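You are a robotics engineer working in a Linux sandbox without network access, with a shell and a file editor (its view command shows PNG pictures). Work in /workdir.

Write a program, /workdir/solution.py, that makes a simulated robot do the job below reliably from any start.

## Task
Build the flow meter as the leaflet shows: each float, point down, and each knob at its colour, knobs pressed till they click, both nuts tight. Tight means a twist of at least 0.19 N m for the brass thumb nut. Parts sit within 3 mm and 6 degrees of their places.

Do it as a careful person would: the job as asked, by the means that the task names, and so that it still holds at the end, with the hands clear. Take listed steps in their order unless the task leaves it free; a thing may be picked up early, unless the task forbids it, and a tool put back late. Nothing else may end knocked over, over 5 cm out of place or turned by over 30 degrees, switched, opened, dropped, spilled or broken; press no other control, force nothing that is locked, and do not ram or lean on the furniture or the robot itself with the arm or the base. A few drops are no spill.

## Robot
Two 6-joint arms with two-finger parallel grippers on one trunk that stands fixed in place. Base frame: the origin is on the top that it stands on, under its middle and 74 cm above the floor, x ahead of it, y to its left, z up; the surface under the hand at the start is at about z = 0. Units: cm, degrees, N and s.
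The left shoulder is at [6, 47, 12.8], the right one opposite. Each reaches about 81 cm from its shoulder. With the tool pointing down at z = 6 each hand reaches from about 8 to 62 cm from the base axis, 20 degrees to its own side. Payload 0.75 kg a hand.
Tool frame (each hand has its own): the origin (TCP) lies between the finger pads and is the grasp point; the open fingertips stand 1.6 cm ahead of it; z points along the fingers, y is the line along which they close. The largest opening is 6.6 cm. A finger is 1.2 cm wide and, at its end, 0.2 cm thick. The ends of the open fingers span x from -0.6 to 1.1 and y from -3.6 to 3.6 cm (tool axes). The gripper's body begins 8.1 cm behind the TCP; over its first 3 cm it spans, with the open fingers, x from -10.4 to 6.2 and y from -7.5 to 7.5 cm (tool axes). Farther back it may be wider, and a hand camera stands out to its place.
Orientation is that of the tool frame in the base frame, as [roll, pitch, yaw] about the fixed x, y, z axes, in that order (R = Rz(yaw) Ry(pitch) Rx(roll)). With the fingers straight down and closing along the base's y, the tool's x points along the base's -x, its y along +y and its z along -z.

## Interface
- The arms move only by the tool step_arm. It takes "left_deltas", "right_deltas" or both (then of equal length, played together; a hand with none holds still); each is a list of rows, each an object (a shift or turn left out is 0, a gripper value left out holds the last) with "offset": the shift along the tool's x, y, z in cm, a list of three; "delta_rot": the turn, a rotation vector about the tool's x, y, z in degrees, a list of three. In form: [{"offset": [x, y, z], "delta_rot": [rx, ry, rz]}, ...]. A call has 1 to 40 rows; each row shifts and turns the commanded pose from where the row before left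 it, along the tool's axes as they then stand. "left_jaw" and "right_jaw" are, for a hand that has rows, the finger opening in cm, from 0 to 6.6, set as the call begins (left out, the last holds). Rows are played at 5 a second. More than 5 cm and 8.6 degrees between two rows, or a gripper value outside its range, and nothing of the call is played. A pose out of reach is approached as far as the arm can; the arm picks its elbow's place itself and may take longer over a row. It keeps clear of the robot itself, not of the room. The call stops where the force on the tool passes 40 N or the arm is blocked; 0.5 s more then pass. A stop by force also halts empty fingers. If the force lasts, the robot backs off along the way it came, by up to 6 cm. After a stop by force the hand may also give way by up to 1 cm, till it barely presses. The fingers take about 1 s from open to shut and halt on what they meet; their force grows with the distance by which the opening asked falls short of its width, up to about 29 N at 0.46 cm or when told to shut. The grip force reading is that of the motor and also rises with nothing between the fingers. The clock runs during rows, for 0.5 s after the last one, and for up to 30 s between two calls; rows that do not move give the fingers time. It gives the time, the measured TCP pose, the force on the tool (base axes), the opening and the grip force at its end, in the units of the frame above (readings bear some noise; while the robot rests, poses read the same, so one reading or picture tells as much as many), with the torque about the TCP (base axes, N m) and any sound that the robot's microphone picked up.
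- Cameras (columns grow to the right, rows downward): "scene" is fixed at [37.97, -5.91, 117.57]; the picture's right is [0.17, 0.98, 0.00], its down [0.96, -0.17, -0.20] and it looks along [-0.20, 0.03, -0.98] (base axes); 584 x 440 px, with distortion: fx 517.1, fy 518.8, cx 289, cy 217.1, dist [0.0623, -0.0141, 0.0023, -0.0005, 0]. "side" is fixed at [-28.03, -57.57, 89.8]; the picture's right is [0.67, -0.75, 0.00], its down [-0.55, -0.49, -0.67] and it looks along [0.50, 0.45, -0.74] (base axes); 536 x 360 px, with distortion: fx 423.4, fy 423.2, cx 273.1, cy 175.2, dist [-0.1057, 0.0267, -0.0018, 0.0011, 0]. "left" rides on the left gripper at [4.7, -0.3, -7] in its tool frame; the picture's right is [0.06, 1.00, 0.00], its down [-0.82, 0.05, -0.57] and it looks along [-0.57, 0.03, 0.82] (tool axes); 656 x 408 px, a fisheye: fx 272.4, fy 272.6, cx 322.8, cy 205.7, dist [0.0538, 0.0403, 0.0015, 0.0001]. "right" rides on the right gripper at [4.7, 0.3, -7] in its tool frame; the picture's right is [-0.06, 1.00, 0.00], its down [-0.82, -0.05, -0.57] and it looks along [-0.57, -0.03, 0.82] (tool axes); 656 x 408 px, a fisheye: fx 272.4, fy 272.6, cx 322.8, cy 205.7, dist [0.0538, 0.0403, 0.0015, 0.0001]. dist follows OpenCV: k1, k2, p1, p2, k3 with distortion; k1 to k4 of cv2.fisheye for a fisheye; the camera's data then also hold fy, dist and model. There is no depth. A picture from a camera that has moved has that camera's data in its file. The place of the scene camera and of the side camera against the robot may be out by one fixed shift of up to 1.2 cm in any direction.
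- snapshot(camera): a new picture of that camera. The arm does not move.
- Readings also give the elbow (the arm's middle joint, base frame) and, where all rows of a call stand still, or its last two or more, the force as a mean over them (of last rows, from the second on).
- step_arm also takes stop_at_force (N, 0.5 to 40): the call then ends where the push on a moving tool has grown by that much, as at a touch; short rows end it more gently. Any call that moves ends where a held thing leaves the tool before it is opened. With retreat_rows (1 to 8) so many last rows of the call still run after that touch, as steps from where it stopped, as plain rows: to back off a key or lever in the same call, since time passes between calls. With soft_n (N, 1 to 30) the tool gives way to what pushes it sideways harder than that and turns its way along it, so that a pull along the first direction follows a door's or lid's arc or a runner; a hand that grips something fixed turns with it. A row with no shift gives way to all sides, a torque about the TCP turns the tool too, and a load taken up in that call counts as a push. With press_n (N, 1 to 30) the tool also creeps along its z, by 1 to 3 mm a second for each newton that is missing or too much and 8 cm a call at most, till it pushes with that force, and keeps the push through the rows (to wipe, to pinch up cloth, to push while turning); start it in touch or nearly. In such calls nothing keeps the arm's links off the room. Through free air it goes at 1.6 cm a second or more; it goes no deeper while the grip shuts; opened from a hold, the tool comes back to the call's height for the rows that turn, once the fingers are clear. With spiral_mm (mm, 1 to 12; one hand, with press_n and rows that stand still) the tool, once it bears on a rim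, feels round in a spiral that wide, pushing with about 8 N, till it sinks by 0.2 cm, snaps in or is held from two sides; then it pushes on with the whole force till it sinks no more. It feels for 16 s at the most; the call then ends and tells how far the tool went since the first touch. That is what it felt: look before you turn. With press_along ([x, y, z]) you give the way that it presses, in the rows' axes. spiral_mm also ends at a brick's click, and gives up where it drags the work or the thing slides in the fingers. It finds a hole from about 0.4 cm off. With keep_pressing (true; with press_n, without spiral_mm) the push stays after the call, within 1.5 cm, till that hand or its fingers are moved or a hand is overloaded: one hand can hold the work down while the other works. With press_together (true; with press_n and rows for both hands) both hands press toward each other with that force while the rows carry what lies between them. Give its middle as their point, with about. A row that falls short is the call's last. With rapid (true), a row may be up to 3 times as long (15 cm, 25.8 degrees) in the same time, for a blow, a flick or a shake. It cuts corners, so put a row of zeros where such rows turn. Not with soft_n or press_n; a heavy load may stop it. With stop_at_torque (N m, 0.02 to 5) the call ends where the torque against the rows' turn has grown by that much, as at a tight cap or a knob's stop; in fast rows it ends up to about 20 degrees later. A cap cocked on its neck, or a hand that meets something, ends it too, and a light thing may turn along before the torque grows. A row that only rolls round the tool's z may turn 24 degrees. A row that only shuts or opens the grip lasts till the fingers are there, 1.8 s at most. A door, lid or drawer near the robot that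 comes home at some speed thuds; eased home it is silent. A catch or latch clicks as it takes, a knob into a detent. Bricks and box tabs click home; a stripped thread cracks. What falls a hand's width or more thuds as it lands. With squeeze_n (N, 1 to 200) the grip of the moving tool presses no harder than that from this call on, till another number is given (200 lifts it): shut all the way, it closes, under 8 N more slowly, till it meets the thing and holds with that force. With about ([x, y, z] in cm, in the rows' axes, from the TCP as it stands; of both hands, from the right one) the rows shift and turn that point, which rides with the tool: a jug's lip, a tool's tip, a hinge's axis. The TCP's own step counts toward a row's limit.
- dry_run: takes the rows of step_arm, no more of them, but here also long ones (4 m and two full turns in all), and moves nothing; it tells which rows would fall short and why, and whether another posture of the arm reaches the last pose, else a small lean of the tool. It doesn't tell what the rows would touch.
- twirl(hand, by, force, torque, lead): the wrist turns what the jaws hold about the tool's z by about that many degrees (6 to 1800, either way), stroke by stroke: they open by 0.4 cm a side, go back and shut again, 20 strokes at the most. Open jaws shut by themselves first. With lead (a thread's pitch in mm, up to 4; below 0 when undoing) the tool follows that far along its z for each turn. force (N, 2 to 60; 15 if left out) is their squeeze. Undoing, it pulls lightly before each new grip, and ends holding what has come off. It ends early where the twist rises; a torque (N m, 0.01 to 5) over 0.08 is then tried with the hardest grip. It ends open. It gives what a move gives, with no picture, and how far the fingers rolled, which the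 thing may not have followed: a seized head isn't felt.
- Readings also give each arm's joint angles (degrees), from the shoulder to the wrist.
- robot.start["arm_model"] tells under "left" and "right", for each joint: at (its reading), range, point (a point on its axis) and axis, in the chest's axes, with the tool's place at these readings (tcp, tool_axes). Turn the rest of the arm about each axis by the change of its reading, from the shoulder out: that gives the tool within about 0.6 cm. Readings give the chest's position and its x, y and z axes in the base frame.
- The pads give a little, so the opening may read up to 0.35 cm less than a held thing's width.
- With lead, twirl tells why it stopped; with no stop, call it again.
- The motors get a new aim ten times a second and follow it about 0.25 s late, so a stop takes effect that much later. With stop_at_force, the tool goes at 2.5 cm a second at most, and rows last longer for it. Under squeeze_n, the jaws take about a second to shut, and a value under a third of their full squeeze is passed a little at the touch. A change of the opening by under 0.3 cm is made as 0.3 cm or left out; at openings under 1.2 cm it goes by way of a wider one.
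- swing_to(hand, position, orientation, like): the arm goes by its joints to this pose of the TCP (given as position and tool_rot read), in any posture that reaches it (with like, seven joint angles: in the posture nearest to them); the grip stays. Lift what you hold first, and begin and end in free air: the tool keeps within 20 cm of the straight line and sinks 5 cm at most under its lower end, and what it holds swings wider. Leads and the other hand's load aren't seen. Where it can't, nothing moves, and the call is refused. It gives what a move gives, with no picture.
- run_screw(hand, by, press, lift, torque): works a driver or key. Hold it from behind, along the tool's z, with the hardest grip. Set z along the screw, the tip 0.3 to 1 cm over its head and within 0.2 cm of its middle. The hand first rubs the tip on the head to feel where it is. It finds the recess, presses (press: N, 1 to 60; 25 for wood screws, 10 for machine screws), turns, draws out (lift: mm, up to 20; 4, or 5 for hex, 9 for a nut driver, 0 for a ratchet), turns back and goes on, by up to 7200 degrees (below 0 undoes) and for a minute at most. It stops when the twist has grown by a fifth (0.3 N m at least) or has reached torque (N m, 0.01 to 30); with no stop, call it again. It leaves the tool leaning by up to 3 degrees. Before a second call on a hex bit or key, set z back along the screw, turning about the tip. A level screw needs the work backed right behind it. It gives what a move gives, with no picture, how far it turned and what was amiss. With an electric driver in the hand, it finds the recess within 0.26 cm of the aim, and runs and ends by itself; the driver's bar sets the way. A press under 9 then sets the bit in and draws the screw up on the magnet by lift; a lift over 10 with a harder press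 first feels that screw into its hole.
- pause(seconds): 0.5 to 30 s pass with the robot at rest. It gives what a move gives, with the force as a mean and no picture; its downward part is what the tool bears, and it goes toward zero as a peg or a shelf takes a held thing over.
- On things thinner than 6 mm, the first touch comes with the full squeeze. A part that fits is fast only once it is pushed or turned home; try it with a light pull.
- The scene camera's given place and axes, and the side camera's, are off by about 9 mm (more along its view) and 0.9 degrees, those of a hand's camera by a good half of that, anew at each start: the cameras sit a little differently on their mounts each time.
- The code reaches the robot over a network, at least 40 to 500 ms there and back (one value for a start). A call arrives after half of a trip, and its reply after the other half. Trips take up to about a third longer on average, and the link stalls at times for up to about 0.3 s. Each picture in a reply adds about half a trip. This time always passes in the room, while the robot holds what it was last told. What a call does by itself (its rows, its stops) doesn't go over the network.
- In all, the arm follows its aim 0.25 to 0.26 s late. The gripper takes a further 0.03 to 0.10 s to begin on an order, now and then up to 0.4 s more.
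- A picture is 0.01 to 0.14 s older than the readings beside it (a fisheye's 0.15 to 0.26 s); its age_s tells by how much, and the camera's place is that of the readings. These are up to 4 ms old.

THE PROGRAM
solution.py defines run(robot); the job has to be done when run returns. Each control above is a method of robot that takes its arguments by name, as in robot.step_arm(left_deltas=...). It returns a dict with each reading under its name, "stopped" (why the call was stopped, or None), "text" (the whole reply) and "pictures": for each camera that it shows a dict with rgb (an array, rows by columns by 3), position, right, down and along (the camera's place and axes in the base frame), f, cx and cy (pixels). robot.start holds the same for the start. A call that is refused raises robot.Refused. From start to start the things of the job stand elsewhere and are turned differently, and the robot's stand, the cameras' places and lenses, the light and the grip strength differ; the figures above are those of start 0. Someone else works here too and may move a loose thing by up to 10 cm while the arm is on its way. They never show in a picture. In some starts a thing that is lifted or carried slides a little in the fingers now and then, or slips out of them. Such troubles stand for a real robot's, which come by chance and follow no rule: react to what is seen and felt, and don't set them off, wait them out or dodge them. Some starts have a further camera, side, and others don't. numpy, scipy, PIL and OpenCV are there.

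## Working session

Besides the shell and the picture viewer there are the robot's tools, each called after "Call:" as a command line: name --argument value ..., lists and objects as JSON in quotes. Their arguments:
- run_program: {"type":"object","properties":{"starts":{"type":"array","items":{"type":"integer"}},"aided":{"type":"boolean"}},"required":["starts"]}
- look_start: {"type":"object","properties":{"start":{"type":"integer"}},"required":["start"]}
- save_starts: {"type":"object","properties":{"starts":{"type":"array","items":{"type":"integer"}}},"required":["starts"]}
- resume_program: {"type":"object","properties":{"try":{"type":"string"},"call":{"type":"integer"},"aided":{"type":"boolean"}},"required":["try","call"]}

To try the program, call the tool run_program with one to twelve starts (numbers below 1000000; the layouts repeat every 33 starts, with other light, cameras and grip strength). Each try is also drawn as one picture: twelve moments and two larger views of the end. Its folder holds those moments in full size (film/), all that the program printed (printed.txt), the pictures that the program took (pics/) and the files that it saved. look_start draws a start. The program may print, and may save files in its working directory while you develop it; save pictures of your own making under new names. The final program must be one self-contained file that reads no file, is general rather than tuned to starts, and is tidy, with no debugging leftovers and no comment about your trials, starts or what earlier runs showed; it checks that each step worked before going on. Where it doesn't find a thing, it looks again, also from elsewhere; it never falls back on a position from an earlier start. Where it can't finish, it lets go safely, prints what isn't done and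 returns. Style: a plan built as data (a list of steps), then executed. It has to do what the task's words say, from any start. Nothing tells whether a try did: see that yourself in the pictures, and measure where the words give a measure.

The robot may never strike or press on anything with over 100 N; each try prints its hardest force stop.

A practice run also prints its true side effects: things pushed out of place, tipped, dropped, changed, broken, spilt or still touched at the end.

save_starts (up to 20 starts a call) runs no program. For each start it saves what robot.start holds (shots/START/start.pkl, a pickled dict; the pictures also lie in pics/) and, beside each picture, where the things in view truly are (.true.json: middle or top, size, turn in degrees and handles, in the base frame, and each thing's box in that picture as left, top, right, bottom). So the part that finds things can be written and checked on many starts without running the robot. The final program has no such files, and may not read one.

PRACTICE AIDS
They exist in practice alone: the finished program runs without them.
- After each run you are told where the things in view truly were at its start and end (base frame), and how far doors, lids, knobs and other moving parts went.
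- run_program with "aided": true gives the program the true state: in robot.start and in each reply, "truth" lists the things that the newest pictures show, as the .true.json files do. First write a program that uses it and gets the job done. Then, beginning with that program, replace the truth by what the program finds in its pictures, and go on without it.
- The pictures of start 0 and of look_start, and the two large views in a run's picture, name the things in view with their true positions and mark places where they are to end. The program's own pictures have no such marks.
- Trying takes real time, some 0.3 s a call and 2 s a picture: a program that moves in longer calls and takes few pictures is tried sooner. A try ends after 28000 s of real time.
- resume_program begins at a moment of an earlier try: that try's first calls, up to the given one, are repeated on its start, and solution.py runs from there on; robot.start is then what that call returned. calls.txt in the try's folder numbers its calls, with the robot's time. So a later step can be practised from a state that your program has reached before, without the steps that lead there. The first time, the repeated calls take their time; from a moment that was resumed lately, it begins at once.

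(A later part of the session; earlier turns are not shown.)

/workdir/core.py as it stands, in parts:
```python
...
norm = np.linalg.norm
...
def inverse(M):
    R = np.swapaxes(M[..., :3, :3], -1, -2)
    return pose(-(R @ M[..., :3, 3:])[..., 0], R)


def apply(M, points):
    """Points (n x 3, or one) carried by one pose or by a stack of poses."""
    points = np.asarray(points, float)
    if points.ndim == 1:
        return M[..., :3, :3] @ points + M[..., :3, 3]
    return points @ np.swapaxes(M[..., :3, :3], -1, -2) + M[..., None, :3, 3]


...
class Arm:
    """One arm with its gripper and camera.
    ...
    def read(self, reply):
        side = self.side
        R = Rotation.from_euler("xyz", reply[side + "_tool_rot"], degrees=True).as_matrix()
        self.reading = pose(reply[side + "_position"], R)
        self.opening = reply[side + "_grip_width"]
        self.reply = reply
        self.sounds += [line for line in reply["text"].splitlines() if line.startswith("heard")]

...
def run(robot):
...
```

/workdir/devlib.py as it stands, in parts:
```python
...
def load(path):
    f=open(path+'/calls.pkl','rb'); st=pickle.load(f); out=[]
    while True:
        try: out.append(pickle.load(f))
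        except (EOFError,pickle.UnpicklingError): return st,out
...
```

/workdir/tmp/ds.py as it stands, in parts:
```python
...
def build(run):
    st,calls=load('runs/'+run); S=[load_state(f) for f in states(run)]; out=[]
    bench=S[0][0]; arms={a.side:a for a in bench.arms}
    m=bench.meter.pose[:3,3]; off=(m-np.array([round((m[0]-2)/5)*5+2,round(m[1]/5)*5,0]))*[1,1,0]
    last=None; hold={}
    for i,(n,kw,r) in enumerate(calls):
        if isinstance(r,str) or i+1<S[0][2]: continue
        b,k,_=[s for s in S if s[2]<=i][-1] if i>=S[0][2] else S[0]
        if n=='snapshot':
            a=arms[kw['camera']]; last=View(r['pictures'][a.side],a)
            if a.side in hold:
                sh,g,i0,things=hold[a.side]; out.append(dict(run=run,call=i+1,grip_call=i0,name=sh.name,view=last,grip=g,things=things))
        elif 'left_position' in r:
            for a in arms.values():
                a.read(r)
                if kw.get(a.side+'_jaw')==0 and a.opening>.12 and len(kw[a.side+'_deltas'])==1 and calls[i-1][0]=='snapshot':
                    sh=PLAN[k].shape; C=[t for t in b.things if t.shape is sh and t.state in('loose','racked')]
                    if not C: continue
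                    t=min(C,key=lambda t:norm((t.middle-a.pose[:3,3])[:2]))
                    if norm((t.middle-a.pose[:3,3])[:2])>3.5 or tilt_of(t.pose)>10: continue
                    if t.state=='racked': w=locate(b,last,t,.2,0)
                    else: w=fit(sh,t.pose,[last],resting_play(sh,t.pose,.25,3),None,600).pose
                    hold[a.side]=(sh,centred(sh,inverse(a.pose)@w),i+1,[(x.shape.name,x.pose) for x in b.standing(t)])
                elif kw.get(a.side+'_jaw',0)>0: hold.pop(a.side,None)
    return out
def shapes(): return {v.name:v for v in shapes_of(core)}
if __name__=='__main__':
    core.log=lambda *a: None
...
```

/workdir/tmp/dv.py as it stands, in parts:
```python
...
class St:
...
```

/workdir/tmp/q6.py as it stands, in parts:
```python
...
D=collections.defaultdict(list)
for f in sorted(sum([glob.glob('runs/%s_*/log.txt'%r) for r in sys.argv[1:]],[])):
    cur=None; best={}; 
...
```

```bash
cd /workdir && cat > tmp/q16.py <<'E'
# slides in the fingers, by the truth
from ds import *
import os,re
from multiprocessing import Pool
def one(run):
    st,calls=load('runs/'+run); A={h:Arm(St(st),h) for h in('left','right')}; H={}; out=[]; n=0
    for i,(nm,kw,r) in enumerate(calls):
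        if isinstance(r,str) or 'left_position' not in r or 'truth' not in r: continue
        for s,a in A.items():
            a.read(r); p=a.reading[:3,3]
            if kw.get(s+'_jaw',0)>0: H.pop(s,None)
            if kw.get(s+'_jaw')==0 and len(kw[s+'_deltas'])==1 and calls[i-1][0]=='snapshot' and a.opening>.12 and r['truth']:
                t=min(r['truth'],key=lambda t:norm((np.array(t['centre'])-p)*[1,1,.3])+9*('holder' in t['name']))
                if norm((np.array(t['centre'])-p)[:2])<3.5: H[s]=[t['name'],apply(inverse(a.reading),t['centre']),r['time_s'],p.copy(),0]; n+=1
            elif s in H:
                h=H[s]; C=[apply(inverse(a.reading),t['centre']) for t in r['truth'] if t['name']==h[0]]
                if not C: continue
                c=min(C,key=lambda c:norm(c-h[1])); h[4]+=1
                if norm(c-h[1])>.3 and h[4]<7: out.append('%s %s #%d t%.1f up%.1f d%s w%.2f'%(run[:3]+'_'+run[9:],h[0].split()[-1],h[4],r['time_s']-h[2],p[2]-h[3][2],(c-h[1]).round(1),a.opening))
                h[1]=c
                if a.opening<.1: H.pop(s)
    return n,out
if __name__=='__main__':
    runs=sorted(os.path.basename(p) for k in sys.argv[1:] for p in glob.glob('runs/%s_*'%k)); N=0
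    with Pool(2) as p:
        for n,o in p.imap(one,runs):
            N+=n
            if o: print(re.sub(r' +',' ','; '.join(o)))
    print(N,'picks',len(runs),'runs')
E
python3 tmp/q16.py 021 022 023 024 031 033 034
```

```text
021_1 knob #2 t9.1 up6.6 d[0.6 0.8 0. ] w1.88; 021_1 knob #2 t6.5 up6.0 d[ 0.1 0.7 -0.1] w1.87; 021_1 sleeve #2 t6.4 up17.2 d[-0. -0.6 0.2] w1.13; 021_1 sleeve #1 t2.2 up4.8 d[0.4 0.2 1.3] w1.11; 021_1 sleeve #2 t7.8 up16.5 d[ 0.2 -0.1 -0.2] w1.11
021_5 knob #2 t7.4 up6.0 d[ 0.8 -0.4 0.2] w1.86; 021_5 knob #2 t6.4 up6.2 d[-0.1 -0.4 0.2] w1.86; 021_5 tube #2 t7.9 up5.5 d[0.3 0.2 0.1] w1.88; 021_5 tube #2 t8.2 up5.3 d[0.3 0.3 0.2] w1.88; 021_5 tube #2 t8.5 up5.0 d[0.4 0. 0.2] w1.88; 021_5 float #2 t6.3 up13.7 d[0. 0.4 0.1] w1.13; 021_5 float #2 t7.4 up13.4 d[0.2 0.4 0.2] w1.10; 021_5 stopper #1 t2.1 up5.0 d[-0.1 0.3 0.1] w2.15; 021_5 stopper #2 t8.0 up13.5 d[0.2 0.3 0.1] w2.15; 021_5 stopper #2 t8.4 up13.4 d[-0.1 0.4 -0.1] w2.12; 021_5 plate #2 t6.4 up5.3 d[0.3 0.2 0.1] w0.29; 021_5 bar #2 t6.5 up17.7 d[ 0.7 -0.6 0. ] w4.38
021_8 knob #2 t7.3 up6.4 d[ 0.1 -0.6 0.1] w1.86; 021_8 knob #1 t2.3 up5.0 d[0.1 0.4 0. ] w1.89; 021_8 knob #2 t7.0 up6.0 d[ 0.1 -0.6 -0.1] w1.89; 021_8 sleeve #2 t7.4 up16.7 d[ 0. -0. 0.4] w1.19; 021_8 sleeve #2 t6.8 up16.5 d[-0.4 0.3 0.1] w1.11; 021_8 tube #2 t7.6 up5.1 d[-0.1 -0.3 -0.1] w1.89; 021_8 float #2 t7.0 up11.9 d[-0.2 -0.2 -0. ] w1.11; 021_8 float #2 t8.7 up12.9 d[ 0.6 -0.2 -0. ] w1.11; 021_8 stopper #2 t7.3 up13.7 d[0. 0.5 0.2] w2.16; 021_8 stopper #2 t8.3 up13.1 d[-0.5 0.6 0.4] w2.13; 021_8 plate #2 t5.9 up5.2 d[-0.9 -0.1 0.2] w0.30; 021_8 bar #1 t2.7 up4.7 d[ 0. -0.3 -0.1] w4.37; 021_8 bar #2 t8.2 up17.6 d[-0.2 0.7 0.3] w4.37; 021_8 bar #4 t19.1 up17.4 d[0.8 0.3 0.3] w4.37
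022_1 knob #3 t6.9 up6.6 d[-0.3 -0. 0. ] w1.89; 022_1 knob #3 t11.3 up6.5 d[ 0.4 0.2 -0.1] w1.90; 022_1 knob #3 t8.5 up6.1 d[ 0.1 0.8 -0. ] w1.87; 022_1 sleeve #3 t8.3 up17.3 d[ 0.1 -0.6 0.1] w1.12; 022_1 sleeve #3 t10.0 up16.4 d[ 0.2 -0.2 -0.1] w1.13; 022_1 tube #3 t10.3 up7.7 d[ 0.3 0.2 -0. ] w1.87; 022_1 float #3 t10.2 up14.1 d[ 0.1 -0.1 0.3] w1.11; 022_1 stopper #3 t9.4 up13.9 d[-0.2 -0.4 0. ] w2.13; 022_1 stopper #3 t11.8 up12.9 d[ 0.4 0.5 -0.2] w2.15
022_10 knob #3 t6.0 up6.3 d[-0. -0.4 -0. ] w1.89; 022_10 knob #3 t9.6 up6.6 d[0.8 0.7 0. ] w1.89; 022_10 knob #3 t12.2 up13.6 d[0.9 0.5 0.2] w1.89; 022_10 knob #4 t17.0 up6.4 d[ 0.3 -1.3 0.2] w1.89; 022_10 tube #3 t7.7 up5.7 d[ 0.3 0.2 -0.1] w1.89; 022_10 tube #3 t9.8 up5.8 d[0.5 0.9 0. ] w1.89; 022_10 tube #3 t8.7 up5.5 d[ 0.5 0.7 -0.1] w1.89; 022_10 float #3 t7.6 up12.1 d[ 0.2 0.6 -0.1] w1.11; 022_10 float #3 t8.1 up12.0 d[ 0.5 0.9 -0.1] w1.11; 022_10 stopper #3 t7.4 up13.7 d[ 0.8 -0.1 0.2] w2.15; 022_10 stopper #3 t11.1 up12.4 d[ 0.6 0.2 -0.4] w2.15; 022_10 stopper #3 t10.2 up12.6 d[ 0. 0.2 -0.2] w2.15; 022_10 plate #1 t2.0 up5.5 d[ 0.4 -0.2 -0. ] w0.30
022_13 sleeve #3 t9.2 up17.6 d[ 0.1 -0.6 -0. ] w1.13; 022_13 tube #3 t10.6 up6.9 d[ 0.3 0.3 -0.2] w1.89; 022_13 tube #3 t9.2 up5.5 d[ 0.3 0.3 -0.2] w1.89; 022_13 tube #3 t10.9 up6.8 d[ 0.4 0.6 -0.3] w1.89; 022_13 float #3 t9.0 up11.7 d[ 0.2 0.4 -0.1] w1.10; 022_13 float #3 t8.3 up11.4 d[ 0.2 0.3 -0.1] w1.13
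022_23 knob #3 t10.4 up6.5 d[ 0.8 0.6 -0.1] w1.88; 022_23 sleeve #3 t11.0 up16.5 d[ 0.1 -0.3 0.1] w1.12; 022_23 tube #1 t2.2 up4.6 d[0. 0. 0.6] w1.88; 022_23 tube #1 t2.2 up4.7 d[-0. -0.1 0.4] w1.88; 022_23 tube #3 t9.1 up6.9 d[0.5 0.2 0.1] w1.88; 022_23 float #3 t7.4 up14.4 d[-0.3 0.1 0.1] w1.12; 022_23 stopper #3 t10.6 up13.2 d[ 0. -0.5 0.1] w2.16; 022_23 stopper #3 t7.9 up13.5 d[ 0.2 -0.2 0. ] w2.14; 022_23 stopper #3 t8.6 up13.3 d[ 0.2 -0.3 0.1] w2.16; 022_23 plate #3 t7.6 up5.5 d[ 0.1 -0.3 -0. ] w0.30; 022_23 bar #3 t8.4 up17.3 d[-0.3 0.1 -0. ] w4.36
022_3 knob #3 t10.2 up7.0 d[-0.3 0.2 -0.1] w1.86; 022_3 sleeve #3 t9.9 up16.6 d[0.2 0. 0.3] w1.13; 022_3 tube #3 t8.8 up5.4 d[-0.1 -0.2 -0.3] w1.89; 022_3 stopper #3 t10.6 up13.8 d[-0.2 0.1 0.4] w2.13; 022_3 stopper #3 t9.1 up1.9 d[-0.2 0.6 0.6] w2.13; 022_3 stopper #3 t12.0 up16.2 d[ 0.1 0.5 -0.1] w2.13; 022_3 stopper #4 t16.6 up13.3 d[ 0.4 -0.1 -0.1] w2.13; 022_3 plate #3 t6.8 up5.3 d[-0.3 0. 0.3] w0.30; 022_3 bar #3 t9.2 up17.1 d[-0.4 0.5 0.2] w4.37
022_5 knob #3 t9.1 up6.4 d[ 0.7 -0.4 0.1] w1.86; 022_5 knob #3 t8.6 up6.5 d[-0.1 -0.4 0.1] w1.86; 022_5 tube #3 t10.0 up6.9 d[0.3 0.2 0.1] w1.88; 022_5 tube #3 t8.9 up7.4 d[0.4 0. 0.2] w1.88
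024_1 knob #1 t2.2 up4.8 d[ 0. -0.2 0.3] w1.88; 024_1 knob #3 t7.4 up6.8 d[-0.5 -0.1 0. ] w1.88; 024_1 knob #3 t11.1 up6.6 d[ 0.4 0.7 -0.1] w1.87; 024_1 knob #3 t8.7 up6.2 d[ 0.1 0.4 -0. ] w1.87; 024_1 sleeve #3 t8.2 up17.7 d[ 0.1 -0.5 0.2] w1.10; 024_1 sleeve #3 t10.0 up16.6 d[ 0.2 -0.1 -0.2] w1.13; 024_1 tube #1 t2.2 up4.7 d[-0.1 -0.1 0.6] w1.88; 024_1 float #3 t8.1 up12.1 d[ 0.3 0.4 -0.1] w1.12; 024_1 float #3 t9.3 up13.5 d[0.1 0.2 0.2] w1.11; 024_1 float #3 t8.2 up13.2 d[ 0.2 0.3 -0. ] w1.09; 024_1 stopper #3 t9.5 up13.6 d[-0.2 -0.4 -0. ] w2.13; 024_1 stopper #3 t11.5 up12.3 d[-0.4 -0.3 -0.3] w2.15; 024_1 plate #3 t8.0 up5.2 d[ 0.2 0.4 -0.2] w0.30; 024_1 bar #3 t8.4 up17.6 d[-0.3 -0.3 -0.1] w4.37
024_10 knob #3 t6.0 up6.3 d[ 0. -0.5 -0.1] w1.89; 024_10 knob #3 t10.2 up6.7 d[ 0.8 0.7 -0. ] w1.89; 024_10 knob #3 t12.2 up13.6 d[0.9 0.5 0.2] w1.89; 024_10 knob #4 t17.0 up6.5 d[ 0.4 -1.2 0.2] w1.89; 024_10 tube #3 t7.9 up5.7 d[ 0.4 0.3 -0. ] w1.89; 024_10 tube #3 t10.3 up5.8 d[ 0.5 0.7 -0.1] w1.89; 024_10 tube #3 t8.7 up5.8 d[ 0.5 0.6 -0.1] w1.89; 024_10 float #3 t7.6 up12.1 d[ 0.1 0.6 -0. ] w1.11; 024_10 float #3 t6.3 up13.3 d[-0.4 0.3 0.1] w1.11; 024_10 float #3 t8.2 up11.9 d[ 0.1 1.1 -0.1] w1.11; 024_10 stopper #3 t7.3 up13.7 d[0.8 0. 0.2] w2.15; 024_10 stopper #3 t9.8 up12.9 d[ 0.5 -0.2 0. ] w2.15; 024_10 stopper #3 t10.7 up13.2 d[ 0.6 -0.2 -0.1] w2.15; 024_10 plate #3 t12.0 up8.4 d[-1.8 0.5 0.9] w0.30; 024_10 plate #4 t14.6 up5.0 d[-0.1 -0.5 -0. ] w0.30; 024_10 bar #3 t8.4 up18.1 d[-0.4 0.4 0.2] w4.37
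024_13 sleeve #3 t9.3 up17.5 d[ 0.1 -0.6 -0. ] w1.13; 024_13 tube #3 t10.6 up5.5 d[ 0.2 0.3 -0.1] w1.89; 024_13 tube #3 t9.3 up5.8 d[ 0.2 0.2 -0.2] w1.89; 024_13 tube #3 t10.7 up5.0 d[ 0.4 0.6 -0.2] w1.89; 024_13 float #3 t8.8 up11.7 d[ 0.4 0.4 -0.1] w1.13; 024_13 float #3 t8.4 up11.7 d[ 0.2 0.2 -0.2] w1.10; 024_13 float #3 t11.7 up14.8 d[-0.3 1. -0.2] w1.13; 024_13 bar #3 t11.5 up17.2 d[-0.5 0.1 -0.2] w4.37
024_19 knob #3 t8.4 up6.6 d[ 0.4 -0.1 -0.1] w1.88; 024_19 knob #3 t9.7 up6.7 d[0.6 0.3 0.1] w1.88; 024_19 knob #3 t9.3 up6.3 d[ 0.1 -1.3 0. ] w1.90; 024_19 sleeve #3 t8.3 up17.1 d[ 0.2 -0.2 0.3] w1.12; 024_19 tube #3 t9.8 up5.7 d[ 0.3 0.5 -0.1] w1.90; 024_19 tube #3 t8.1 up5.6 d[ 0.3 0.2 -0.1] w1.88; 024_19 tube #3 t9.0 up5.1 d[ 0.2 0.5 -0.2] w1.88; 024_19 float #3 t11.9 up13.8 d[ 0.3 0.8 -0.1] w1.10; 024_19 float #3 t6.1 up13.5 d[ 0.3 0.2 -0.1] w1.10; 024_19 float #3 t8.2 up11.9 d[ 0.2 0.7 -0.2] w1.12; 024_19 stopper #3 t7.4 up13.9 d[-0.2 -0.2 0.2] w2.15; 024_19 stopper #1 t2.0 up5.0 d[ 0.1 -0.3 0.1] w2.15; 024_19 stopper #3 t9.6 up13.1 d[-0.9 -0.6 0.2] w2.15; 024_19 stopper #3 t12.0 up13.4 d[-0.3 0.6 -0.3] w2.15; 024_19 plate #3 t7.0 up5.6 d[ 0.1 -0.7 0.1] w0.30; 024_19 stopper #1 t2.0 up4.5 d[0.5 0. 4.4] w0.30; 024_19 stopper #3 t6.4 up14.7 d[ 1.3 -0. 10.1] w0.30; 024_19 stopper #4 t11.2 up3.3 d[ -1.1 -0.4 -11.4] w0.30; 024_19 stopper #6 t13.7 up2.4 d[-0.2 0.2 -0.9] w0.30; 024_19 stopper #1 t2.0 up4.6 d[ 0.2 -0.1 4.6] w0.30; 024_19 stopper #3 t6.1 up14.3 d[ 0.5 -0.1 9.6] w0.30; 024_19 stopper #4 t10.1 up0.1 d[ 9.9 15.6 -13.9] w0.30; 024_19 stopper #6 t12.8 up-1.5 d[ 0. 0. -1.5] w0.30; 024_19 plate #3 t13.4 up6.2 d[-0.1 -0.4 0.1] w0.30
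024_2 knob #3 t7.0 up6.4 d[-0.2 0.3 0.1] w1.90; 024_2 knob #3 t10.5 up6.4 d[ 0.3 0. -0.3] w1.89; 024_2 knob #3 t8.0 up5.9 d[ 0.2 0.6 -0.3] w1.89; 024_2 sleeve #1 t2.1 up4.6 d[0.2 0.1 1.4] w1.12; 024_2 sleeve #3 t8.7 up17.6 d[0.4 0.1 0.2] w1.17; 024_2 tube #3 t10.1 up5.7 d[ 0.1 -0.1 -0.3] w1.89; 024_2 float #3 t8.7 up13.0 d[ 0.3 0.3 -0.2] w1.12; 024_2 float #3 t10.1 up13.4 d[ 0.2 -0.3 -0.1] w1.12; 024_2 float #3 t9.3 up13.4 d[ 0.3 0.1 -0.4] w1.10; 024_2 plate #3 t7.4 up5.4 d[ 0.3 0.2 -0.1] w0.30
024_20 knob #3 t10.4 up6.4 d[ 0.4 -0.3 0.1] w1.88; 024_20 sleeve #3 t8.0 up17.4 d[ 0.2 -0.5 -0.1] w1.14; 024_20 sleeve #3 t8.9 up16.9 d[-0. 0.2 0.2] w1.12; 024_20 tube #3 t11.4 up5.2 d[ 0.3 0.3 -0.2] w1.88; 024_20 tube #3 t9.2 up5.3 d[ 0.2 0.2 -0.2] w1.88; 024_20 tube #3 t10.4 up4.5 d[ 0.3 0.3 -0.3] w1.88; 024_20 float #3 t8.9 up11.8 d[ 0.2 0.2 -0.2] w1.12; 024_20 float #3 t9.3 up12.8 d[ 0.5 0.1 -0.2] w1.12; 024_20 stopper #3 t7.3 up13.4 d[ 0.3 -0.2 -0.1] w2.12; 024_20 stopper #3 t11.7 up13.9 d[ 1.1 -0. 0.3] w2.16; 024_20 stopper #3 t14.0 up13.0 d[ 0.9 0.2 -0.1] w2.14
024_23 knob #3 t10.0 up6.3 d[ 0.7 0.5 -0.1] w1.88; 024_23 sleeve #3 t11.0 up16.4 d[ 0.1 -0.3 0.1] w1.18; 024_23 stopper #3 t10.4 up13.3 d[ 0.1 -0.4 0. ] w2.16; 024_23 stopper #3 t8.0 up13.1 d[ 0.2 -0.3 0.1] w2.14; 024_23 plate #1 t2.1 up4.7 d[ 0.2 -1.5 3.4] w0.00
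024_24 knob #3 t7.7 up6.9 d[ 0.3 0.1 -0. ] w1.89; 024_24 knob #3 t9.2 up6.5 d[ 0.4 -0. -0. ] w1.89; 024_24 knob #3 t7.5 up6.2 d[-0.5 -0.1 -0. ] w1.89; 024_24 sleeve #3 t8.3 up16.5 d[ 0.2 -0.2 0. ] w1.12; 024_24 tube #3 t9.7 up5.7 d[ 0.1 0.4 -0. ] w1.89; 024_24 tube #3 t8.9 up5.2 d[0.2 0.2 0.1] w1.89; 024_24 float #3 t7.4 up13.7 d[0.1 0.4 0. ] w1.12; 024_24 float #3 t7.0 up13.6 d[ 0.1 0.3 -0. ] w1.12; 024_24 float #3 t8.5 up13.6 d[-0.1 0.5 0. ] w1.12; 024_24 stopper #3 t7.6 up12.9 d[ 0.2 -0.3 0. ] w2.14; 024_24 plate #3 t7.3 up5.2 d[ 0.2 -0.5 0.1] w0.29; 024_24 plate #6 t10.5 up4.5 d[0.3 0.1 0.3] w0.29; 024_24 bar #3 t8.8 up17.5 d[-0.2 0.4 0.1] w4.38
024_29 knob #3 t7.1 up6.4 d[0.5 0.2 0. ] w1.88; 024_29 knob #3 t9.3 up6.5 d[-0.3 -1. 0. ] w1.86; 024_29 knob #3 t7.1 up6.0 d[ 0.2 -0.7 0. ] w1.88; 024_29 sleeve #3 t7.4 up17.1 d[ 0.3 0.5 -0.1] w1.10; 024_29 sleeve #1 t2.0 up4.7 d[0.5 0.2 1.1] w1.10; 024_29 tube #3 t9.1 up5.7 d[-0.2 -0.5 0.1] w1.88; 024_29 tube #3 t8.9 up5.8 d[-0.3 -0.7 0.1] w1.88; 024_29 tube #3 t8.5 up5.8 d[-0.4 -0.3 0.2] w1.88; 024_29 float #3 t8.0 up13.4 d[-0.3 -0.6 0.1] w1.10; 024_29 float #3 t7.4 up13.1 d[-0.1 -0.4 0. ] w1.10; 024_29 float #3 t9.2 up13.5 d[-0.3 -1.2 0. ] w1.10; 024_29 stopper #3 t8.7 up13.6 d[-0.2 0.4 -0.1] w2.15; 024_29 stopper #3 t10.8 up14.6 d[-0.3 -0.6 0.7] w2.15
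024_4 knob #3 t10.1 up5.7 d[ 0.3 0.1 -0. ] w1.88; 024_4 float #1 t2.0 up5.2 d[ 0.4 0. -0. ] w1.13; 024_4 float #3 t11.3 up2.5 d[ 0.3 -1.2 -0.2] w1.13; 024_4 float #3 t8.0 up13.6 d[ 0.2 -0.3 -0. ] w1.13; 024_4 float #3 t9.7 up12.4 d[ 0.2 0.3 -0. ] w1.10; 024_4 stopper #3 t10.9 up13.9 d[ 0. -0.2 0.4] w2.12; 024_4 stopper #3 t8.3 up12.4 d[ 0. -0.5 -0.2] w2.15; 024_4 plate #3 t6.6 up5.6 d[-0. -0.2 0.3] w0.29; 024_4 bar #3 t9.5 up17.1 d[-0.3 0.2 0.2] w4.38
024_5 knob #3 t9.2 up6.2 d[ 0.8 -0.3 0.1] w1.86; 024_5 knob #3 t8.0 up6.2 d[ 0. -0.3 0.2] w1.86; 024_5 tube #3 t10.0 up5.6 d[0.3 0.2 0.1] w1.88; 024_5 tube #3 t9.9 up5.5 d[0.4 0.3 0.2] w1.88; 024_5 tube #3 t10.4 up5.2 d[ 0.3 -0.1 0.2] w1.88; 024_5 float #3 t8.1 up13.9 d[0.3 0.4 0.2] w1.13; 024_5 float #3 t9.2 up13.5 d[-0.2 0.4 0.4] w1.13; 024_5 stopper #1 t2.1 up4.9 d[-0.1 0.3 0. ] w2.15; 024_5 stopper #3 t9.7 up13.5 d[0.2 0.4 0. ] w2.15; 024_5 stopper #3 t11.1 up13.8 d[-0. 0.5 0.1] w2.12; 024_5 plate #3 t8.0 up5.3 d[0.3 0.3 0.1] w0.29; 024_5 bar #3 t8.5 up17.9 d[ 0.8 -0.6 0. ] w4.38
024_6 sleeve #3 t11.9 up16.1 d[ 0.1 -0. -0.3] w1.12; 024_6 tube #3 t11.4 up4.9 d[-0.3 -0.3 0.2] w1.88; 024_6 float #3 t11.3 up13.4 d[-0. -0.4 0.1] w1.10; 024_6 float #3 t11.8 up12.7 d[-0.3 -0.3 0.1] w1.12; 024_6 stopper #3 t11.2 up12.7 d[ 0.3 -0.2 -0.2] w2.12; 024_6 stopper #3 t11.2 up12.6 d[ 0.3 -0.1 -0.2] w2.15; 024_6 stopper #3 t9.9 up13.6 d[ 0.3 -0.1 0.2] w2.15; 024_6 bar #3 t9.8 up17.4 d[ 0.3 -0.1 0.1] w4.38
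031_0 float #3 t6.6 up12.0 d[-0.2 -0.3 0. ] w1.12
031_12 knob #3 t7.5 up8.0 d[-0.4 -0.3 0.1] w1.88; 031_12 bar #1 t2.1 up4.8 d[ 0.3 -0.1 -0. ] w4.36; 031_12 bar #3 t6.8 up14.2 d[ 0.4 -0.3 0.1] w4.36
031_16 float #3 t8.3 up13.3 d[-0.1 -0.5 0. ] w1.12
031_7 knob #3 t6.2 up7.8 d[ 0.4 -0.2 0.1] w1.86; 031_7 stopper #3 t6.4 up10.7 d[-0.5 -0. -0. ] w2.13
033_69 sleeve #3 t9.9 up16.9 d[ 0.1 -0.1 0.4] w1.13; 033_69 tube #3 t9.7 up5.5 d[-0.1 -0.2 -0.3] w1.88; 033_69 tube #3 t8.6 up5.4 d[-0.1 -0.1 -0.3] w1.88; 033_69 stopper #3 t6.6 up13.9 d[0.1 0.2 0.3] w2.12; 033_69 stopper #3 t10.0 up13.8 d[-0.2 0.1 0.4] w2.15; 033_69 stopper #3 t11.9 up2.4 d[0.3 0.8 0.5] w2.15; 033_69 stopper #3 t12.0 up18.1 d[-1. -1. 0.4] w2.15; 033_69 stopper #4 t16.2 up14.4 d[-0.2 0.5 0.2] w2.15; 033_69 plate #3 t6.9 up6.2 d[-0.3 -0.2 0.2] w0.30; 033_69 bar #3 t9.3 up17.4 d[-0.4 0.5 0.3] w4.37
033_74 knob #3 t6.7 up6.4 d[ 0.2 -0.3 0. ] w1.89; 033_74 knob #3 t8.3 up6.4 d[ 0. -0.6 0.1] w1.89; 033_74 knob #1 t2.1 up5.0 d[-0. 0.3 -0. ] w1.89; 033_74 knob #3 t8.2 up5.7 d[ 0. -0.6 -0.1] w1.89; 033_74 sleeve #3 t8.9 up16.7 d[-0. -0. 0.4] w1.18; 033_74 sleeve #3 t8.1 up16.7 d[-0.4 0.4 0.3] w1.11; 033_74 float #3 t9.3 up12.9 d[-1. 0.4 0. ] w1.11; 033_74 float #3 t9.8 up12.3 d[ 0.5 -0.2 -0. ] w1.11; 033_74 stopper #3 t10.4 up13.0 d[-0.5 0.8 0.4] w2.15; 033_74 stopper #3 t7.8 up13.4 d[-0. 0.3 0.1] w2.15; 033_74 plate #3 t7.4 up5.5 d[-0.8 0.2 0.3] w0.30; 033_74 bar #3 t6.2 up10.8 d[ 0.3 -0.2 -0. ] w4.37; 033_74 bar #4 t11.0 up17.6 d[-0.3 0.9 0.4] w4.37
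033_75 knob #3 t8.3 up6.4 d[0.2 0.2 0.1] w1.85; 033_75 knob #3 t10.2 up6.3 d[0.3 0.4 0.1] w1.89; 033_75 sleeve #3 t7.8 up17.4 d[-0.1 -0.4 -0.1] w1.12; 033_75 tube #3 t9.6 up6.2 d[0.2 0.3 0. ] w1.89; 033_75 float #3 t8.5 up13.9 d[0.2 0.4 0.1] w1.12; 033_75 stopper #3 t7.4 up2.1 d[-0.1 -0.3 -0.1] w2.13; 033_75 plate #3 t7.6 up5.9 d[0.1 0.4 0.2] w0.32; 033_75 bar #4 t11.0 up1.6 d[ 0. -0.4 -0.1] w4.38
033_77 stopper #3 t9.7 up12.8 d[-0.5 0.2 -0. ] w2.15; 033_77 plate #1 t2.0 up4.3 d[0.7 0. 0.7] w0.30; 033_77 plate #3 t7.5 up5.8 d[-0.5 0.2 -0.1] w0.29
033_78 knob #3 t6.7 up6.3 d[ 0.1 -0.3 -0. ] w1.90; 033_78 knob #3 t9.1 up6.3 d[-0.7 0.1 0.1] w1.86; 033_78 knob #3 t9.4 up6.2 d[ 0.2 -0.7 0.1] w1.86; 033_78 sleeve #3 t8.8 up17.1 d[ 0.3 -0.5 -0.1] w1.14; 033_78 float #3 t8.9 up13.8 d[-0.3 -0. 0.1] w1.10; 033_78 float #3 t8.9 up13.4 d[-0.3 -0.1 0.1] w1.10; 033_78 stopper #3 t9.8 up13.3 d[ 0.8 -0. -0. ] w2.13; 033_78 stopper #3 t11.1 up13.0 d[ 0.6 -0.2 0.1] w2.13; 033_78 plate #3 t7.4 up6.2 d[ 0.7 -1. 0. ] w0.30; 033_78 bar #1 t2.2 up4.9 d[ 0.3 -0.1 0. ] w4.37; 033_78 bar #3 t10.4 up17.4 d[ 0.5 -1. 0.4] w4.37
033_80 knob #3 t10.5 up6.8 d[ 1.1 0.5 -0. ] w1.88; 033_80 knob #3 t8.9 up6.4 d[-0.8 0.3 0.1] w1.88; 033_80 tube #3 t10.5 up5.5 d[ 0.6 0.7 -0.1] w1.88; 033_80 tube #3 t9.8 up5.4 d[0.4 0.5 0. ] w1.88; 033_80 tube #3 t8.5 up5.8 d[ 0.7 0.5 -0.1] w1.88
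033_81 knob #3 t9.6 up6.4 d[-0.1 -0.2 0.1] w1.90; 033_81 stopper #3 t8.2 up12.9 d[ 0.2 0.3 -0.2] w2.14; 033_81 stopper #3 t10.5 up12.3 d[-0.7 -0. -0.2] w2.14; 033_81 plate #3 t6.9 up5.8 d[ 0.4 -0. -0.1] w0.31
033_82 knob #3 t9.5 up5.7 d[ 0.3 -0.3 0.1] w1.89; 033_82 knob #3 t9.3 up5.7 d[-0.1 0.8 0.1] w1.87; 033_82 tube #3 t10.0 up6.0 d[-0.1 -0.3 0.1] w1.87; 033_82 float #3 t8.5 up13.8 d[-0.2 -0.4 0. ] w1.10; 033_82 float #3 t12.7 up13.3 d[-0.2 -0.8 -0.1] w1.12; 033_82 float #3 t10.3 up14.0 d[ 0. -0.8 -0. ] w1.12; 033_82 stopper #3 t9.7 up13.4 d[-0.2 -0.2 0.1] w2.13; 033_82 plate #3 t7.9 up5.4 d[-0.1 -0.3 0.2] w0.31; 033_82 bar #3 t10.0 up17.5 d[ 0. -0.7 0.2] w4.38
033_83 knob #3 t10.4 up6.1 d[ 0.8 0.3 -0.1] w1.87; 033_83 knob #3 t8.6 up6.1 d[ 0.3 0.1 -0.1] w1.87; 033_83 sleeve #3 t9.5 up16.4 d[ 0.1 -0.3 -0.1] w1.20; 033_83 sleeve #1 t2.3 up4.8 d[-0. -0.1 1.5] w1.12; 033_83 sleeve #3 t9.5 up18.4 d[ 0.2 -0.3 -0.1] w1.12; 033_83 tube #3 t11.2 up5.4 d[ 0.5 0.6 -0. ] w1.87; 033_83 tube #3 t11.0 up5.2 d[0.3 0.5 0. ] w1.90; 033_83 tube #3 t9.8 up5.3 d[0.4 0.6 0. ] w1.87; 033_83 float #3 t9.4 up12.0 d[-0.1 0.6 -0. ] w1.12; 033_83 float #3 t9.1 up13.5 d[-0.7 0.7 -0.1] w1.12; 033_83 float #3 t9.5 up13.6 d[0.1 1. 0. ] w1.12; 033_83 stopper #3 t7.8 up13.3 d[ 0.3 -0.2 -0. ] w2.13; 033_83 stopper #3 t9.2 up13.4 d[ 0.3 -0.5 -0.1] w2.13; 033_83 stopper #3 t7.5 up13.8 d[ 0.1 -0.3 -0.1] w2.13; 033_83 plate #3 t8.0 up5.8 d[ 0.2 -0.5 -0.1] w0.31; 033_83 bar #3 t9.6 up17.4 d[0.4 0.4 0. ] w4.37
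033_84 knob #3 t6.9 up6.4 d[ 0.4 -0.7 -0. ] w1.89; 033_84 knob #3 t11.3 up6.7 d[1.3 0.7 0. ] w1.89; 033_84 knob #3 t7.3 up6.2 d[ 0.3 0.1 -0.1] w1.89; 033_84 sleeve #3 t7.8 up17.1 d[-0.3 -0. 0.3] w1.15; 033_84 tube #3 t9.8 up5.8 d[ 0.7 0.5 -0.2] w1.89; 033_84 tube #3 t10.1 up6.0 d[ 0.8 0.7 -0.2] w1.89; 033_84 tube #3 t8.9 up5.4 d[ 0.7 0.5 -0.2] w1.89; 033_84 float #3 t8.6 up13.3 d[ 0.3 0.4 -0.2] w1.07; 033_84 float #3 t8.3 up13.2 d[ 0. 0.5 -0.1] w1.11; 033_84 float #3 t9.7 up13.6 d[ 0.3 1.4 -0.2] w1.11; 033_84 stopper #3 t8.5 up13.8 d[ 0.1 -0.3 0.1] w2.15; 033_84 stopper #3 t10.2 up13.3 d[ 0.3 -0.4 0.1] w2.15; 033_84 stopper #3 t11.6 up13.5 d[ 1. -0.3 0. ] w2.15; 033_84 plate #3 t8.1 up6.1 d[ 0.4 -0.2 0.1] w0.30; 033_84 stopper #1 t2.2 up4.4 d[ 0.4 -0.2 4.4] w0.30; 033_84 stopper #3 t6.7 up14.2 d[ 0.7 -0.4 9.6] w0.30; 033_84 stopper #4 t11.7 up4.1 d[-0.1 0.3 -9.9] w0.30; 033_84 bar #3 t10.4 up17.0 d[ 0.3 0.8 -0.2] w4.37
033_95 knob #3 t7.2 up6.4 d[0.4 0. 0. ] w1.89; 033_95 knob #3 t9.5 up6.4 d[-0.3 -0.9 0. ] w1.85; 033_95 knob #3 t7.5 up6.1 d[ 0.2 -0.7 -0. ] w1.89; 033_95 sleeve #3 t7.8 up17.4 d[ 0.2 0.6 -0.1] w1.12; 033_95 tube #3 t9.5 up5.7 d[-0.2 -0.4 0.1] w1.89; 033_95 tube #3 t9.4 up5.8 d[-0.3 -0.6 0. ] w1.89; 033_95 tube #3 t8.7 up5.8 d[-0.4 -0.4 -0.1] w1.89; 033_95 float #3 t8.2 up13.5 d[-0.2 -0.7 0.1] w1.12; 033_95 float #3 t7.8 up13.2 d[-0.1 -0.6 0.1] w1.12; 033_95 float #3 t9.6 up13.4 d[-0.3 -1.2 0. ] w1.12; 033_95 stopper #3 t9.0 up13.5 d[-0.2 0.4 -0.1] w2.13; 033_95 stopper #3 t11.1 up14.5 d[-0.5 -0.7 0.7] w2.13
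033_96 knob #1 t2.1 up4.8 d[-0. 0.4 -0.1] w1.87; 033_96 knob #3 t6.6 up6.9 d[ 0.2 -0.5 0.2] w1.87; 033_96 knob #1 t2.1 up4.8 d[ 0. 0.4 -0. ] w1.89; 033_96 knob #3 t7.9 up6.6 d[ 0.2 -0.8 0.3] w1.89; 033_96 knob #1 t2.1 up5.0 d[-0.1 0.5 -0. ] w1.87; 033_96 knob #3 t8.7 up6.1 d[ 0.2 -0.7 0.4] w1.87; 033_96 sleeve #3 t10.2 up15.9 d[ 0. -0.3 -0.5] w1.19; 033_96 float #3 t9.2 up13.3 d[-0. -0.3 0.2] w1.12; 033_96 float #3 t9.2 up13.5 d[0.4 0.4 0.1] w1.12; 033_96 float #1 t2.1 up4.9 d[-0.1 0.4 -0.1] w1.12; 033_96 float #3 t10.0 up12.8 d[ 0.3 -0.4 0.2] w1.12; 033_96 stopper #3 t9.5 up13.3 d[0.1 0.5 0.1] w2.13; 033_96 stopper #3 t12.1 up14.5 d[-0.3 -1.3 1.3] w2.16; 033_96 plate #3 t7.5 up5.9 d[ 0.4 -0. -0.2] w0.31; 033_96 bar #3 t9.9 up16.7 d[ 0. -0.5 -0.2] w4.38
034_120 knob #3 t11.8 up3.9 d[-0.7 2.4 1.4] w1.88; 034_120 knob #1 t2.2 up4.5 d[-0.3 0.3 0. ] w1.88; 034_120 knob #3 t12.3 up3.6 d[0.2 3.3 0.4] w1.88; 034_120 knob #3 t9.5 up6.8 d[0.9 0.7 0.1] w1.88; 034_120 knob #1 t2.3 up5.0 d[-0.1 0.4 -0. ] w1.88; 034_120 knob #3 t9.0 up6.7 d[-0.3 -1.1 0.4] w1.88; 034_120 knob #1 t2.1 up4.9 d[-0.1 0.3 -0.1] w1.88; 034_120 sleeve #3 t8.2 up17.0 d[-0.3 0.7 -0.2] w1.12; 034_120 tube #4 t11.6 up6.0 d[-0.8 0. 0.1] w1.88; 034_120 tube #3 t10.9 up6.0 d[-0.3 -0. 0.2] w1.88; 034_120 float #1 t2.1 up4.8 d[-0. 0.3 0. ] w1.12; 034_120 float #3 t7.7 up12.0 d[-0.4 -0.2 0.2] w1.12; 034_120 stopper #3 t8.3 up14.6 d[0.4 0.5 0.3] w2.16; 034_120 stopper #3 t11.7 up12.7 d[-0.9 0.7 -0.1] w2.16; 034_120 plate #3 t8.1 up5.8 d[-0.4 0.5 0. ] w0.31; 034_120 bar #3 t9.3 up17.6 d[0.5 0.3 0. ] w4.37
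034_121 knob #3 t7.0 up6.8 d[-0.3 0.2 0. ] w1.87; 034_121 knob #3 t8.2 up6.1 d[-0.4 0.4 0.1] w1.90; 034_121 knob #3 t10.5 up2.3 d[-1.3 -0.8 0.4] w1.90; 034_121 knob #3 t11.7 up2.5 d[ 1. -2.2 -0.7] w1.90; 034_121 sleeve #1 t2.1 up4.9 d[-0.1 -0.4 0.1] w1.13; 034_121 sleeve #3 t10.1 up16.4 d[-0.1 -0.2 0.2] w1.13
034_122 knob #3 t11.0 up6.3 d[ 0.8 0.5 -0.1] w1.90; 034_122 float #3 t12.7 up12.6 d[ 0.3 0.1 -0.3] w1.12; 034_122 float #3 t8.8 up14.1 d[ 0.3 0.5 -0. ] w1.12; 034_122 stopper #3 t10.8 up13.1 d[ 0.1 -0.5 0. ] w2.16; 034_122 stopper #3 t9.0 up13.2 d[ 0.2 -0.2 0. ] w2.15; 034_122 stopper #3 t12.3 up2.0 d[0.7 0.1 0.1] w2.15; 034_122 stopper #3 t12.7 up13.5 d[ 0. -1.1 -0.2] w2.15; 034_122 bar #3 t8.7 up17.7 d[-0.3 0. -0. ] w4.37
034_124 knob #3 t11.3 up5.9 d[ 0. 1. -0.2] w1.87; 034_124 knob #3 t6.5 up7.6 d[-0.2 0.5 0.1] w1.90; 034_124 knob #3 t12.0 up2.5 d[0.5 0.5 0.5] w1.90; 034_124 knob #3 t11.4 up2.0 d[-0.1 -1.1 -0.6] w1.90; 034_124 knob #3 t7.8 up6.9 d[-0. 0.6 -0.1] w1.84; 034_124 sleeve #4 t12.6 up17.1 d[0.6 0.6 0.1] w1.12
034_125 knob #3 t7.1 up6.4 d[-0.1 0.4 0. ] w1.87; 034_125 knob #3 t8.2 up6.1 d[-0.4 0.2 -0.2] w1.87; 034_125 knob #3 t8.4 up6.0 d[0.5 0. 0. ] w1.89; 034_125 sleeve #3 t8.1 up17.0 d[-0.2 0.3 0.1] w1.19; 034_125 tube #3 t11.7 up5.2 d[-0.3 -0.2 -0.2] w1.87; 034_125 tube #3 t10.3 up5.2 d[-0.2 -0.4 -0.3] w1.87; 034_125 tube #3 t10.5 up5.4 d[-0.2 -0.3 -0.2] w1.87; 034_125 float #3 t8.8 up11.8 d[-0.2 -0.1 -0.2] w1.12; 034_125 stopper #3 t9.1 up13.7 d[ 0.2 -0.2 0.3] w2.13; 034_125 stopper #3 t10.4 up13.4 d[0.1 0. 0.3] w2.13; 034_125 bar #3 t10.1 up17.1 d[-0.2 0. 0.2] w4.38
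034_126 sleeve #3 t11.2 up16.0 d[ 0. -0.1 -0.3] w1.12; 034_126 sleeve #3 t8.0 up16.7 d[ 0.2 -0.2 -0. ] w1.18; 034_126 tube #1 t2.1 up4.8 d[-0.1 0.2 0.5] w1.89; 034_126 plate #1 t2.2 up4.8 d[-0.1 -1. 3.4] w0.00
034_128 knob #3 t7.7 up6.5 d[ 0.3 -0.1 0.1] w1.89; 034_128 knob #3 t10.8 up6.0 d[-0.3 -0.9 0. ] w1.87; 034_128 knob #3 t12.2 up5.5 d[-0.5 0.4 -0.5] w1.89; 034_128 sleeve #3 t8.8 up17.9 d[ 0.2 0.6 -0.2] w1.13; 034_128 sleeve #1 t2.3 up4.9 d[0.6 0.1 1. ] w1.11; 034_128 tube #3 t11.6 up5.6 d[-0.2 -0.3 0.1] w1.89; 034_128 tube #3 t11.8 up5.5 d[-0.3 -0.7 0. ] w1.89; 034_128 tube #3 t11.3 up5.2 d[-0.4 -0.2 0.4] w1.89; 034_128 float #3 t9.5 up12.9 d[-0.3 -0.4 0.1] w1.11; 034_128 float #3 t9.3 up2.0 d[-0.2 -0.9 0.1] w1.11; 034_128 float #3 t13.4 up13.6 d[-1.4 3.3 0.2] w1.11; 034_128 float #4 t18.9 up14.1 d[1.3 0.2 0.1] w1.11; 034_128 float #6 t30.0 up15.6 d[-0.7 -1.4 0.6] w1.11; 034_128 float #3 t10.7 up13.0 d[-0.6 -1. 0.1] w1.11; 034_128 stopper #3 t9.3 up13.8 d[-0.3 0.3 -0.1] w2.14; 034_128 stopper #3 t12.5 up14.3 d[-0.5 -0.6 0.8] w2.14; 034_128 bar #3 t11.7 up18.2 d[-1.1 0.9 -0.1] w4.35
034_130 sleeve #3 t8.9 up17.0 d[-0.1 -0.3 0.2] w1.12; 034_130 tube #3 t10.0 up5.4 d[ 0.2 0.2 -0.2] w1.89; 034_130 float #3 t12.5 up11.7 d[ 0.3 -0. -0.5] w1.12; 034_130 float #3 t10.0 up12.7 d[ 0.3 -0.1 -0.1] w1.12; 034_130 float #3 t9.2 up11.5 d[-0. 0.3 -0.1] w1.12; 034_130 stopper #3 t6.7 up13.4 d[-0.1 0.1 0.3] w2.13; 034_130 stopper #3 t12.6 up14.5 d[ 1. -0.8 -0.6] w2.13; 034_130 stopper #4 t14.9 up12.8 d[ 0.2 0.4 -0. ] w2.13; 034_130 plate #3 t7.6 up6.1 d[ 0. -0.8 0.1] w0.32; 034_130 bar #3 t9.3 up19.2 d[ 9.9 6.4 15.5] w0.00
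034_131 knob #3 t6.6 up6.4 d[0.1 0.6 0.2] w1.89; 034_131 knob #3 t6.8 up6.3 d[ 0.1 -0.6 0.1] w1.90; 034_131 knob #3 t8.2 up6.5 d[ 0.3 -0.7 0.2] w1.87; 034_131 sleeve #4 t14.3 up16.2 d[ 0.4 0.3 -0.8] w1.18; 034_131 sleeve #3 t8.8 up17.6 d[ 0.6 -1.1 -0.1] w1.17
034_140 knob #3 t7.3 up6.4 d[ 0.2 -0.2 0.1] w1.90; 034_140 knob #3 t16.9 up10.9 d[0.6 1.2 0.9] w1.87; 034_140 knob #4 t20.1 up5.0 d[0.2 1.1 0.3] w1.87; 034_140 knob #3 t12.1 up16.2 d[-0.7 -2.1 0.1] w1.87; 034_140 knob #4 t15.8 up2.7 d[-0.4 -0.4 -0.1] w1.87; 034_140 knob #3 t9.4 up6.7 d[-0.4 -0.8 -0.3] w1.90; 034_140 knob #3 t7.2 up5.9 d[-0.9 0. 0. ] w1.90; 034_140 sleeve #1 t1.9 up4.8 d[-0.1 -0.3 0.1] w1.20; 034_140 sleeve #3 t8.3 up16.5 d[-0. -0. 0.4] w1.20; 034_140 sleeve #3 t7.6 up16.7 d[-0.4 0.5 0.2] w1.13; 034_140 float #3 t8.9 up12.7 d[-1. 0.3 0. ] w1.10; 034_140 float #1 t2.0 up5.0 d[-0.2 0.2 0. ] w1.13; 034_140 float #3 t9.3 up12.4 d[ 0.7 -0.1 -0. ] w1.13; 034_140 stopper #3 t8.2 up13.6 d[-0.1 0.4 0.3] w2.16; 034_140 stopper #1 t2.0 up5.0 d[ 0.3 -0.2 0. ] w2.14; 034_140 stopper #3 t9.0 up13.0 d[-1.1 0.4 0.4] w2.14; 034_140 plate #3 t6.9 up5.5 d[-0.9 0.2 0.3] w0.29; 034_140 bar #4 t10.6 up17.2 d[-0.2 0.6 0.3] w4.37
034_142 knob #3 t6.9 up6.5 d[-0. -0.5 0. ] w1.87; 034_142 knob #3 t11.1 up6.9 d[0.8 0.8 0.3] w1.87; 034_142 knob #3 t13.1 up14.5 d[1. 0.4 0.2] w1.89; 034_142 knob #4 t18.3 up6.7 d[ 0.3 -1.2 0.2] w1.89; 034_142 tube #3 t11.4 up6.0 d[ 0.4 0.7 -0.1] w1.89; 034_142 tube #4 t13.0 up5.7 d[0.5 0.6 0. ] w1.89; 034_142 float #3 t10.5 up12.0 d[ 0.4 0.4 -0.1] w1.10; 034_142 float #3 t12.9 up2.2 d[ 0.8 1.6 -0.1] w1.10; 034_142 float #3 t12.8 up3.5 d[1.3 2. 0.3] w1.10; 034_142 float #3 t7.7 up14.0 d[-0.7 0.1 0.1] w1.12; 034_142 stopper #3 t8.2 up13.7 d[ 0.8 -0.2 0.2] w2.13; 034_142 stopper #3 t10.7 up12.2 d[ 0.4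 -0.2 -0. ] w2.16; 034_142 plate #3 t13.2 up8.5 d[1.8 0.4 0.5] w0.31; 034_142 plate #4 t15.4 up5.7 d[ 0. -0.3 -0.1] w0.31; 034_142 bar #3 t9.8 up17.6 d[-0.5 0.5 0.2] w4.38
034_146 knob #3 t6.2 up6.2 d[ 0.1 -0.3 0.1] w1.87; 034_146 knob #3 t8.8 up6.3 d[-0.7 0.4 0.1] w1.87; 034_146 knob #3 t11.5 up5.4 d[0.5 0.8 0. ] w1.87; 034_146 tube #3 t7.8 up5.7 d[0.4 0.6 0.1] w1.87; 034_146 tube #3 t8.8 up5.4 d[ 0.5 0.7 -0. ] w1.87; 034_146 float #3 t8.2 up12.2 d[ 0.1 0.7 -0. ] w1.13; 034_146 float #3 t8.6 up13.5 d[-0.3 1.1 0. ] w1.13; 034_146 float #1 t2.0 up5.1 d[ 0.3 -0.5 0.1] w1.13; 034_146 float #3 t12.1 up12.8 d[ 0.7 -0.2 -1.2] w1.13
746 picks 49 runs
```

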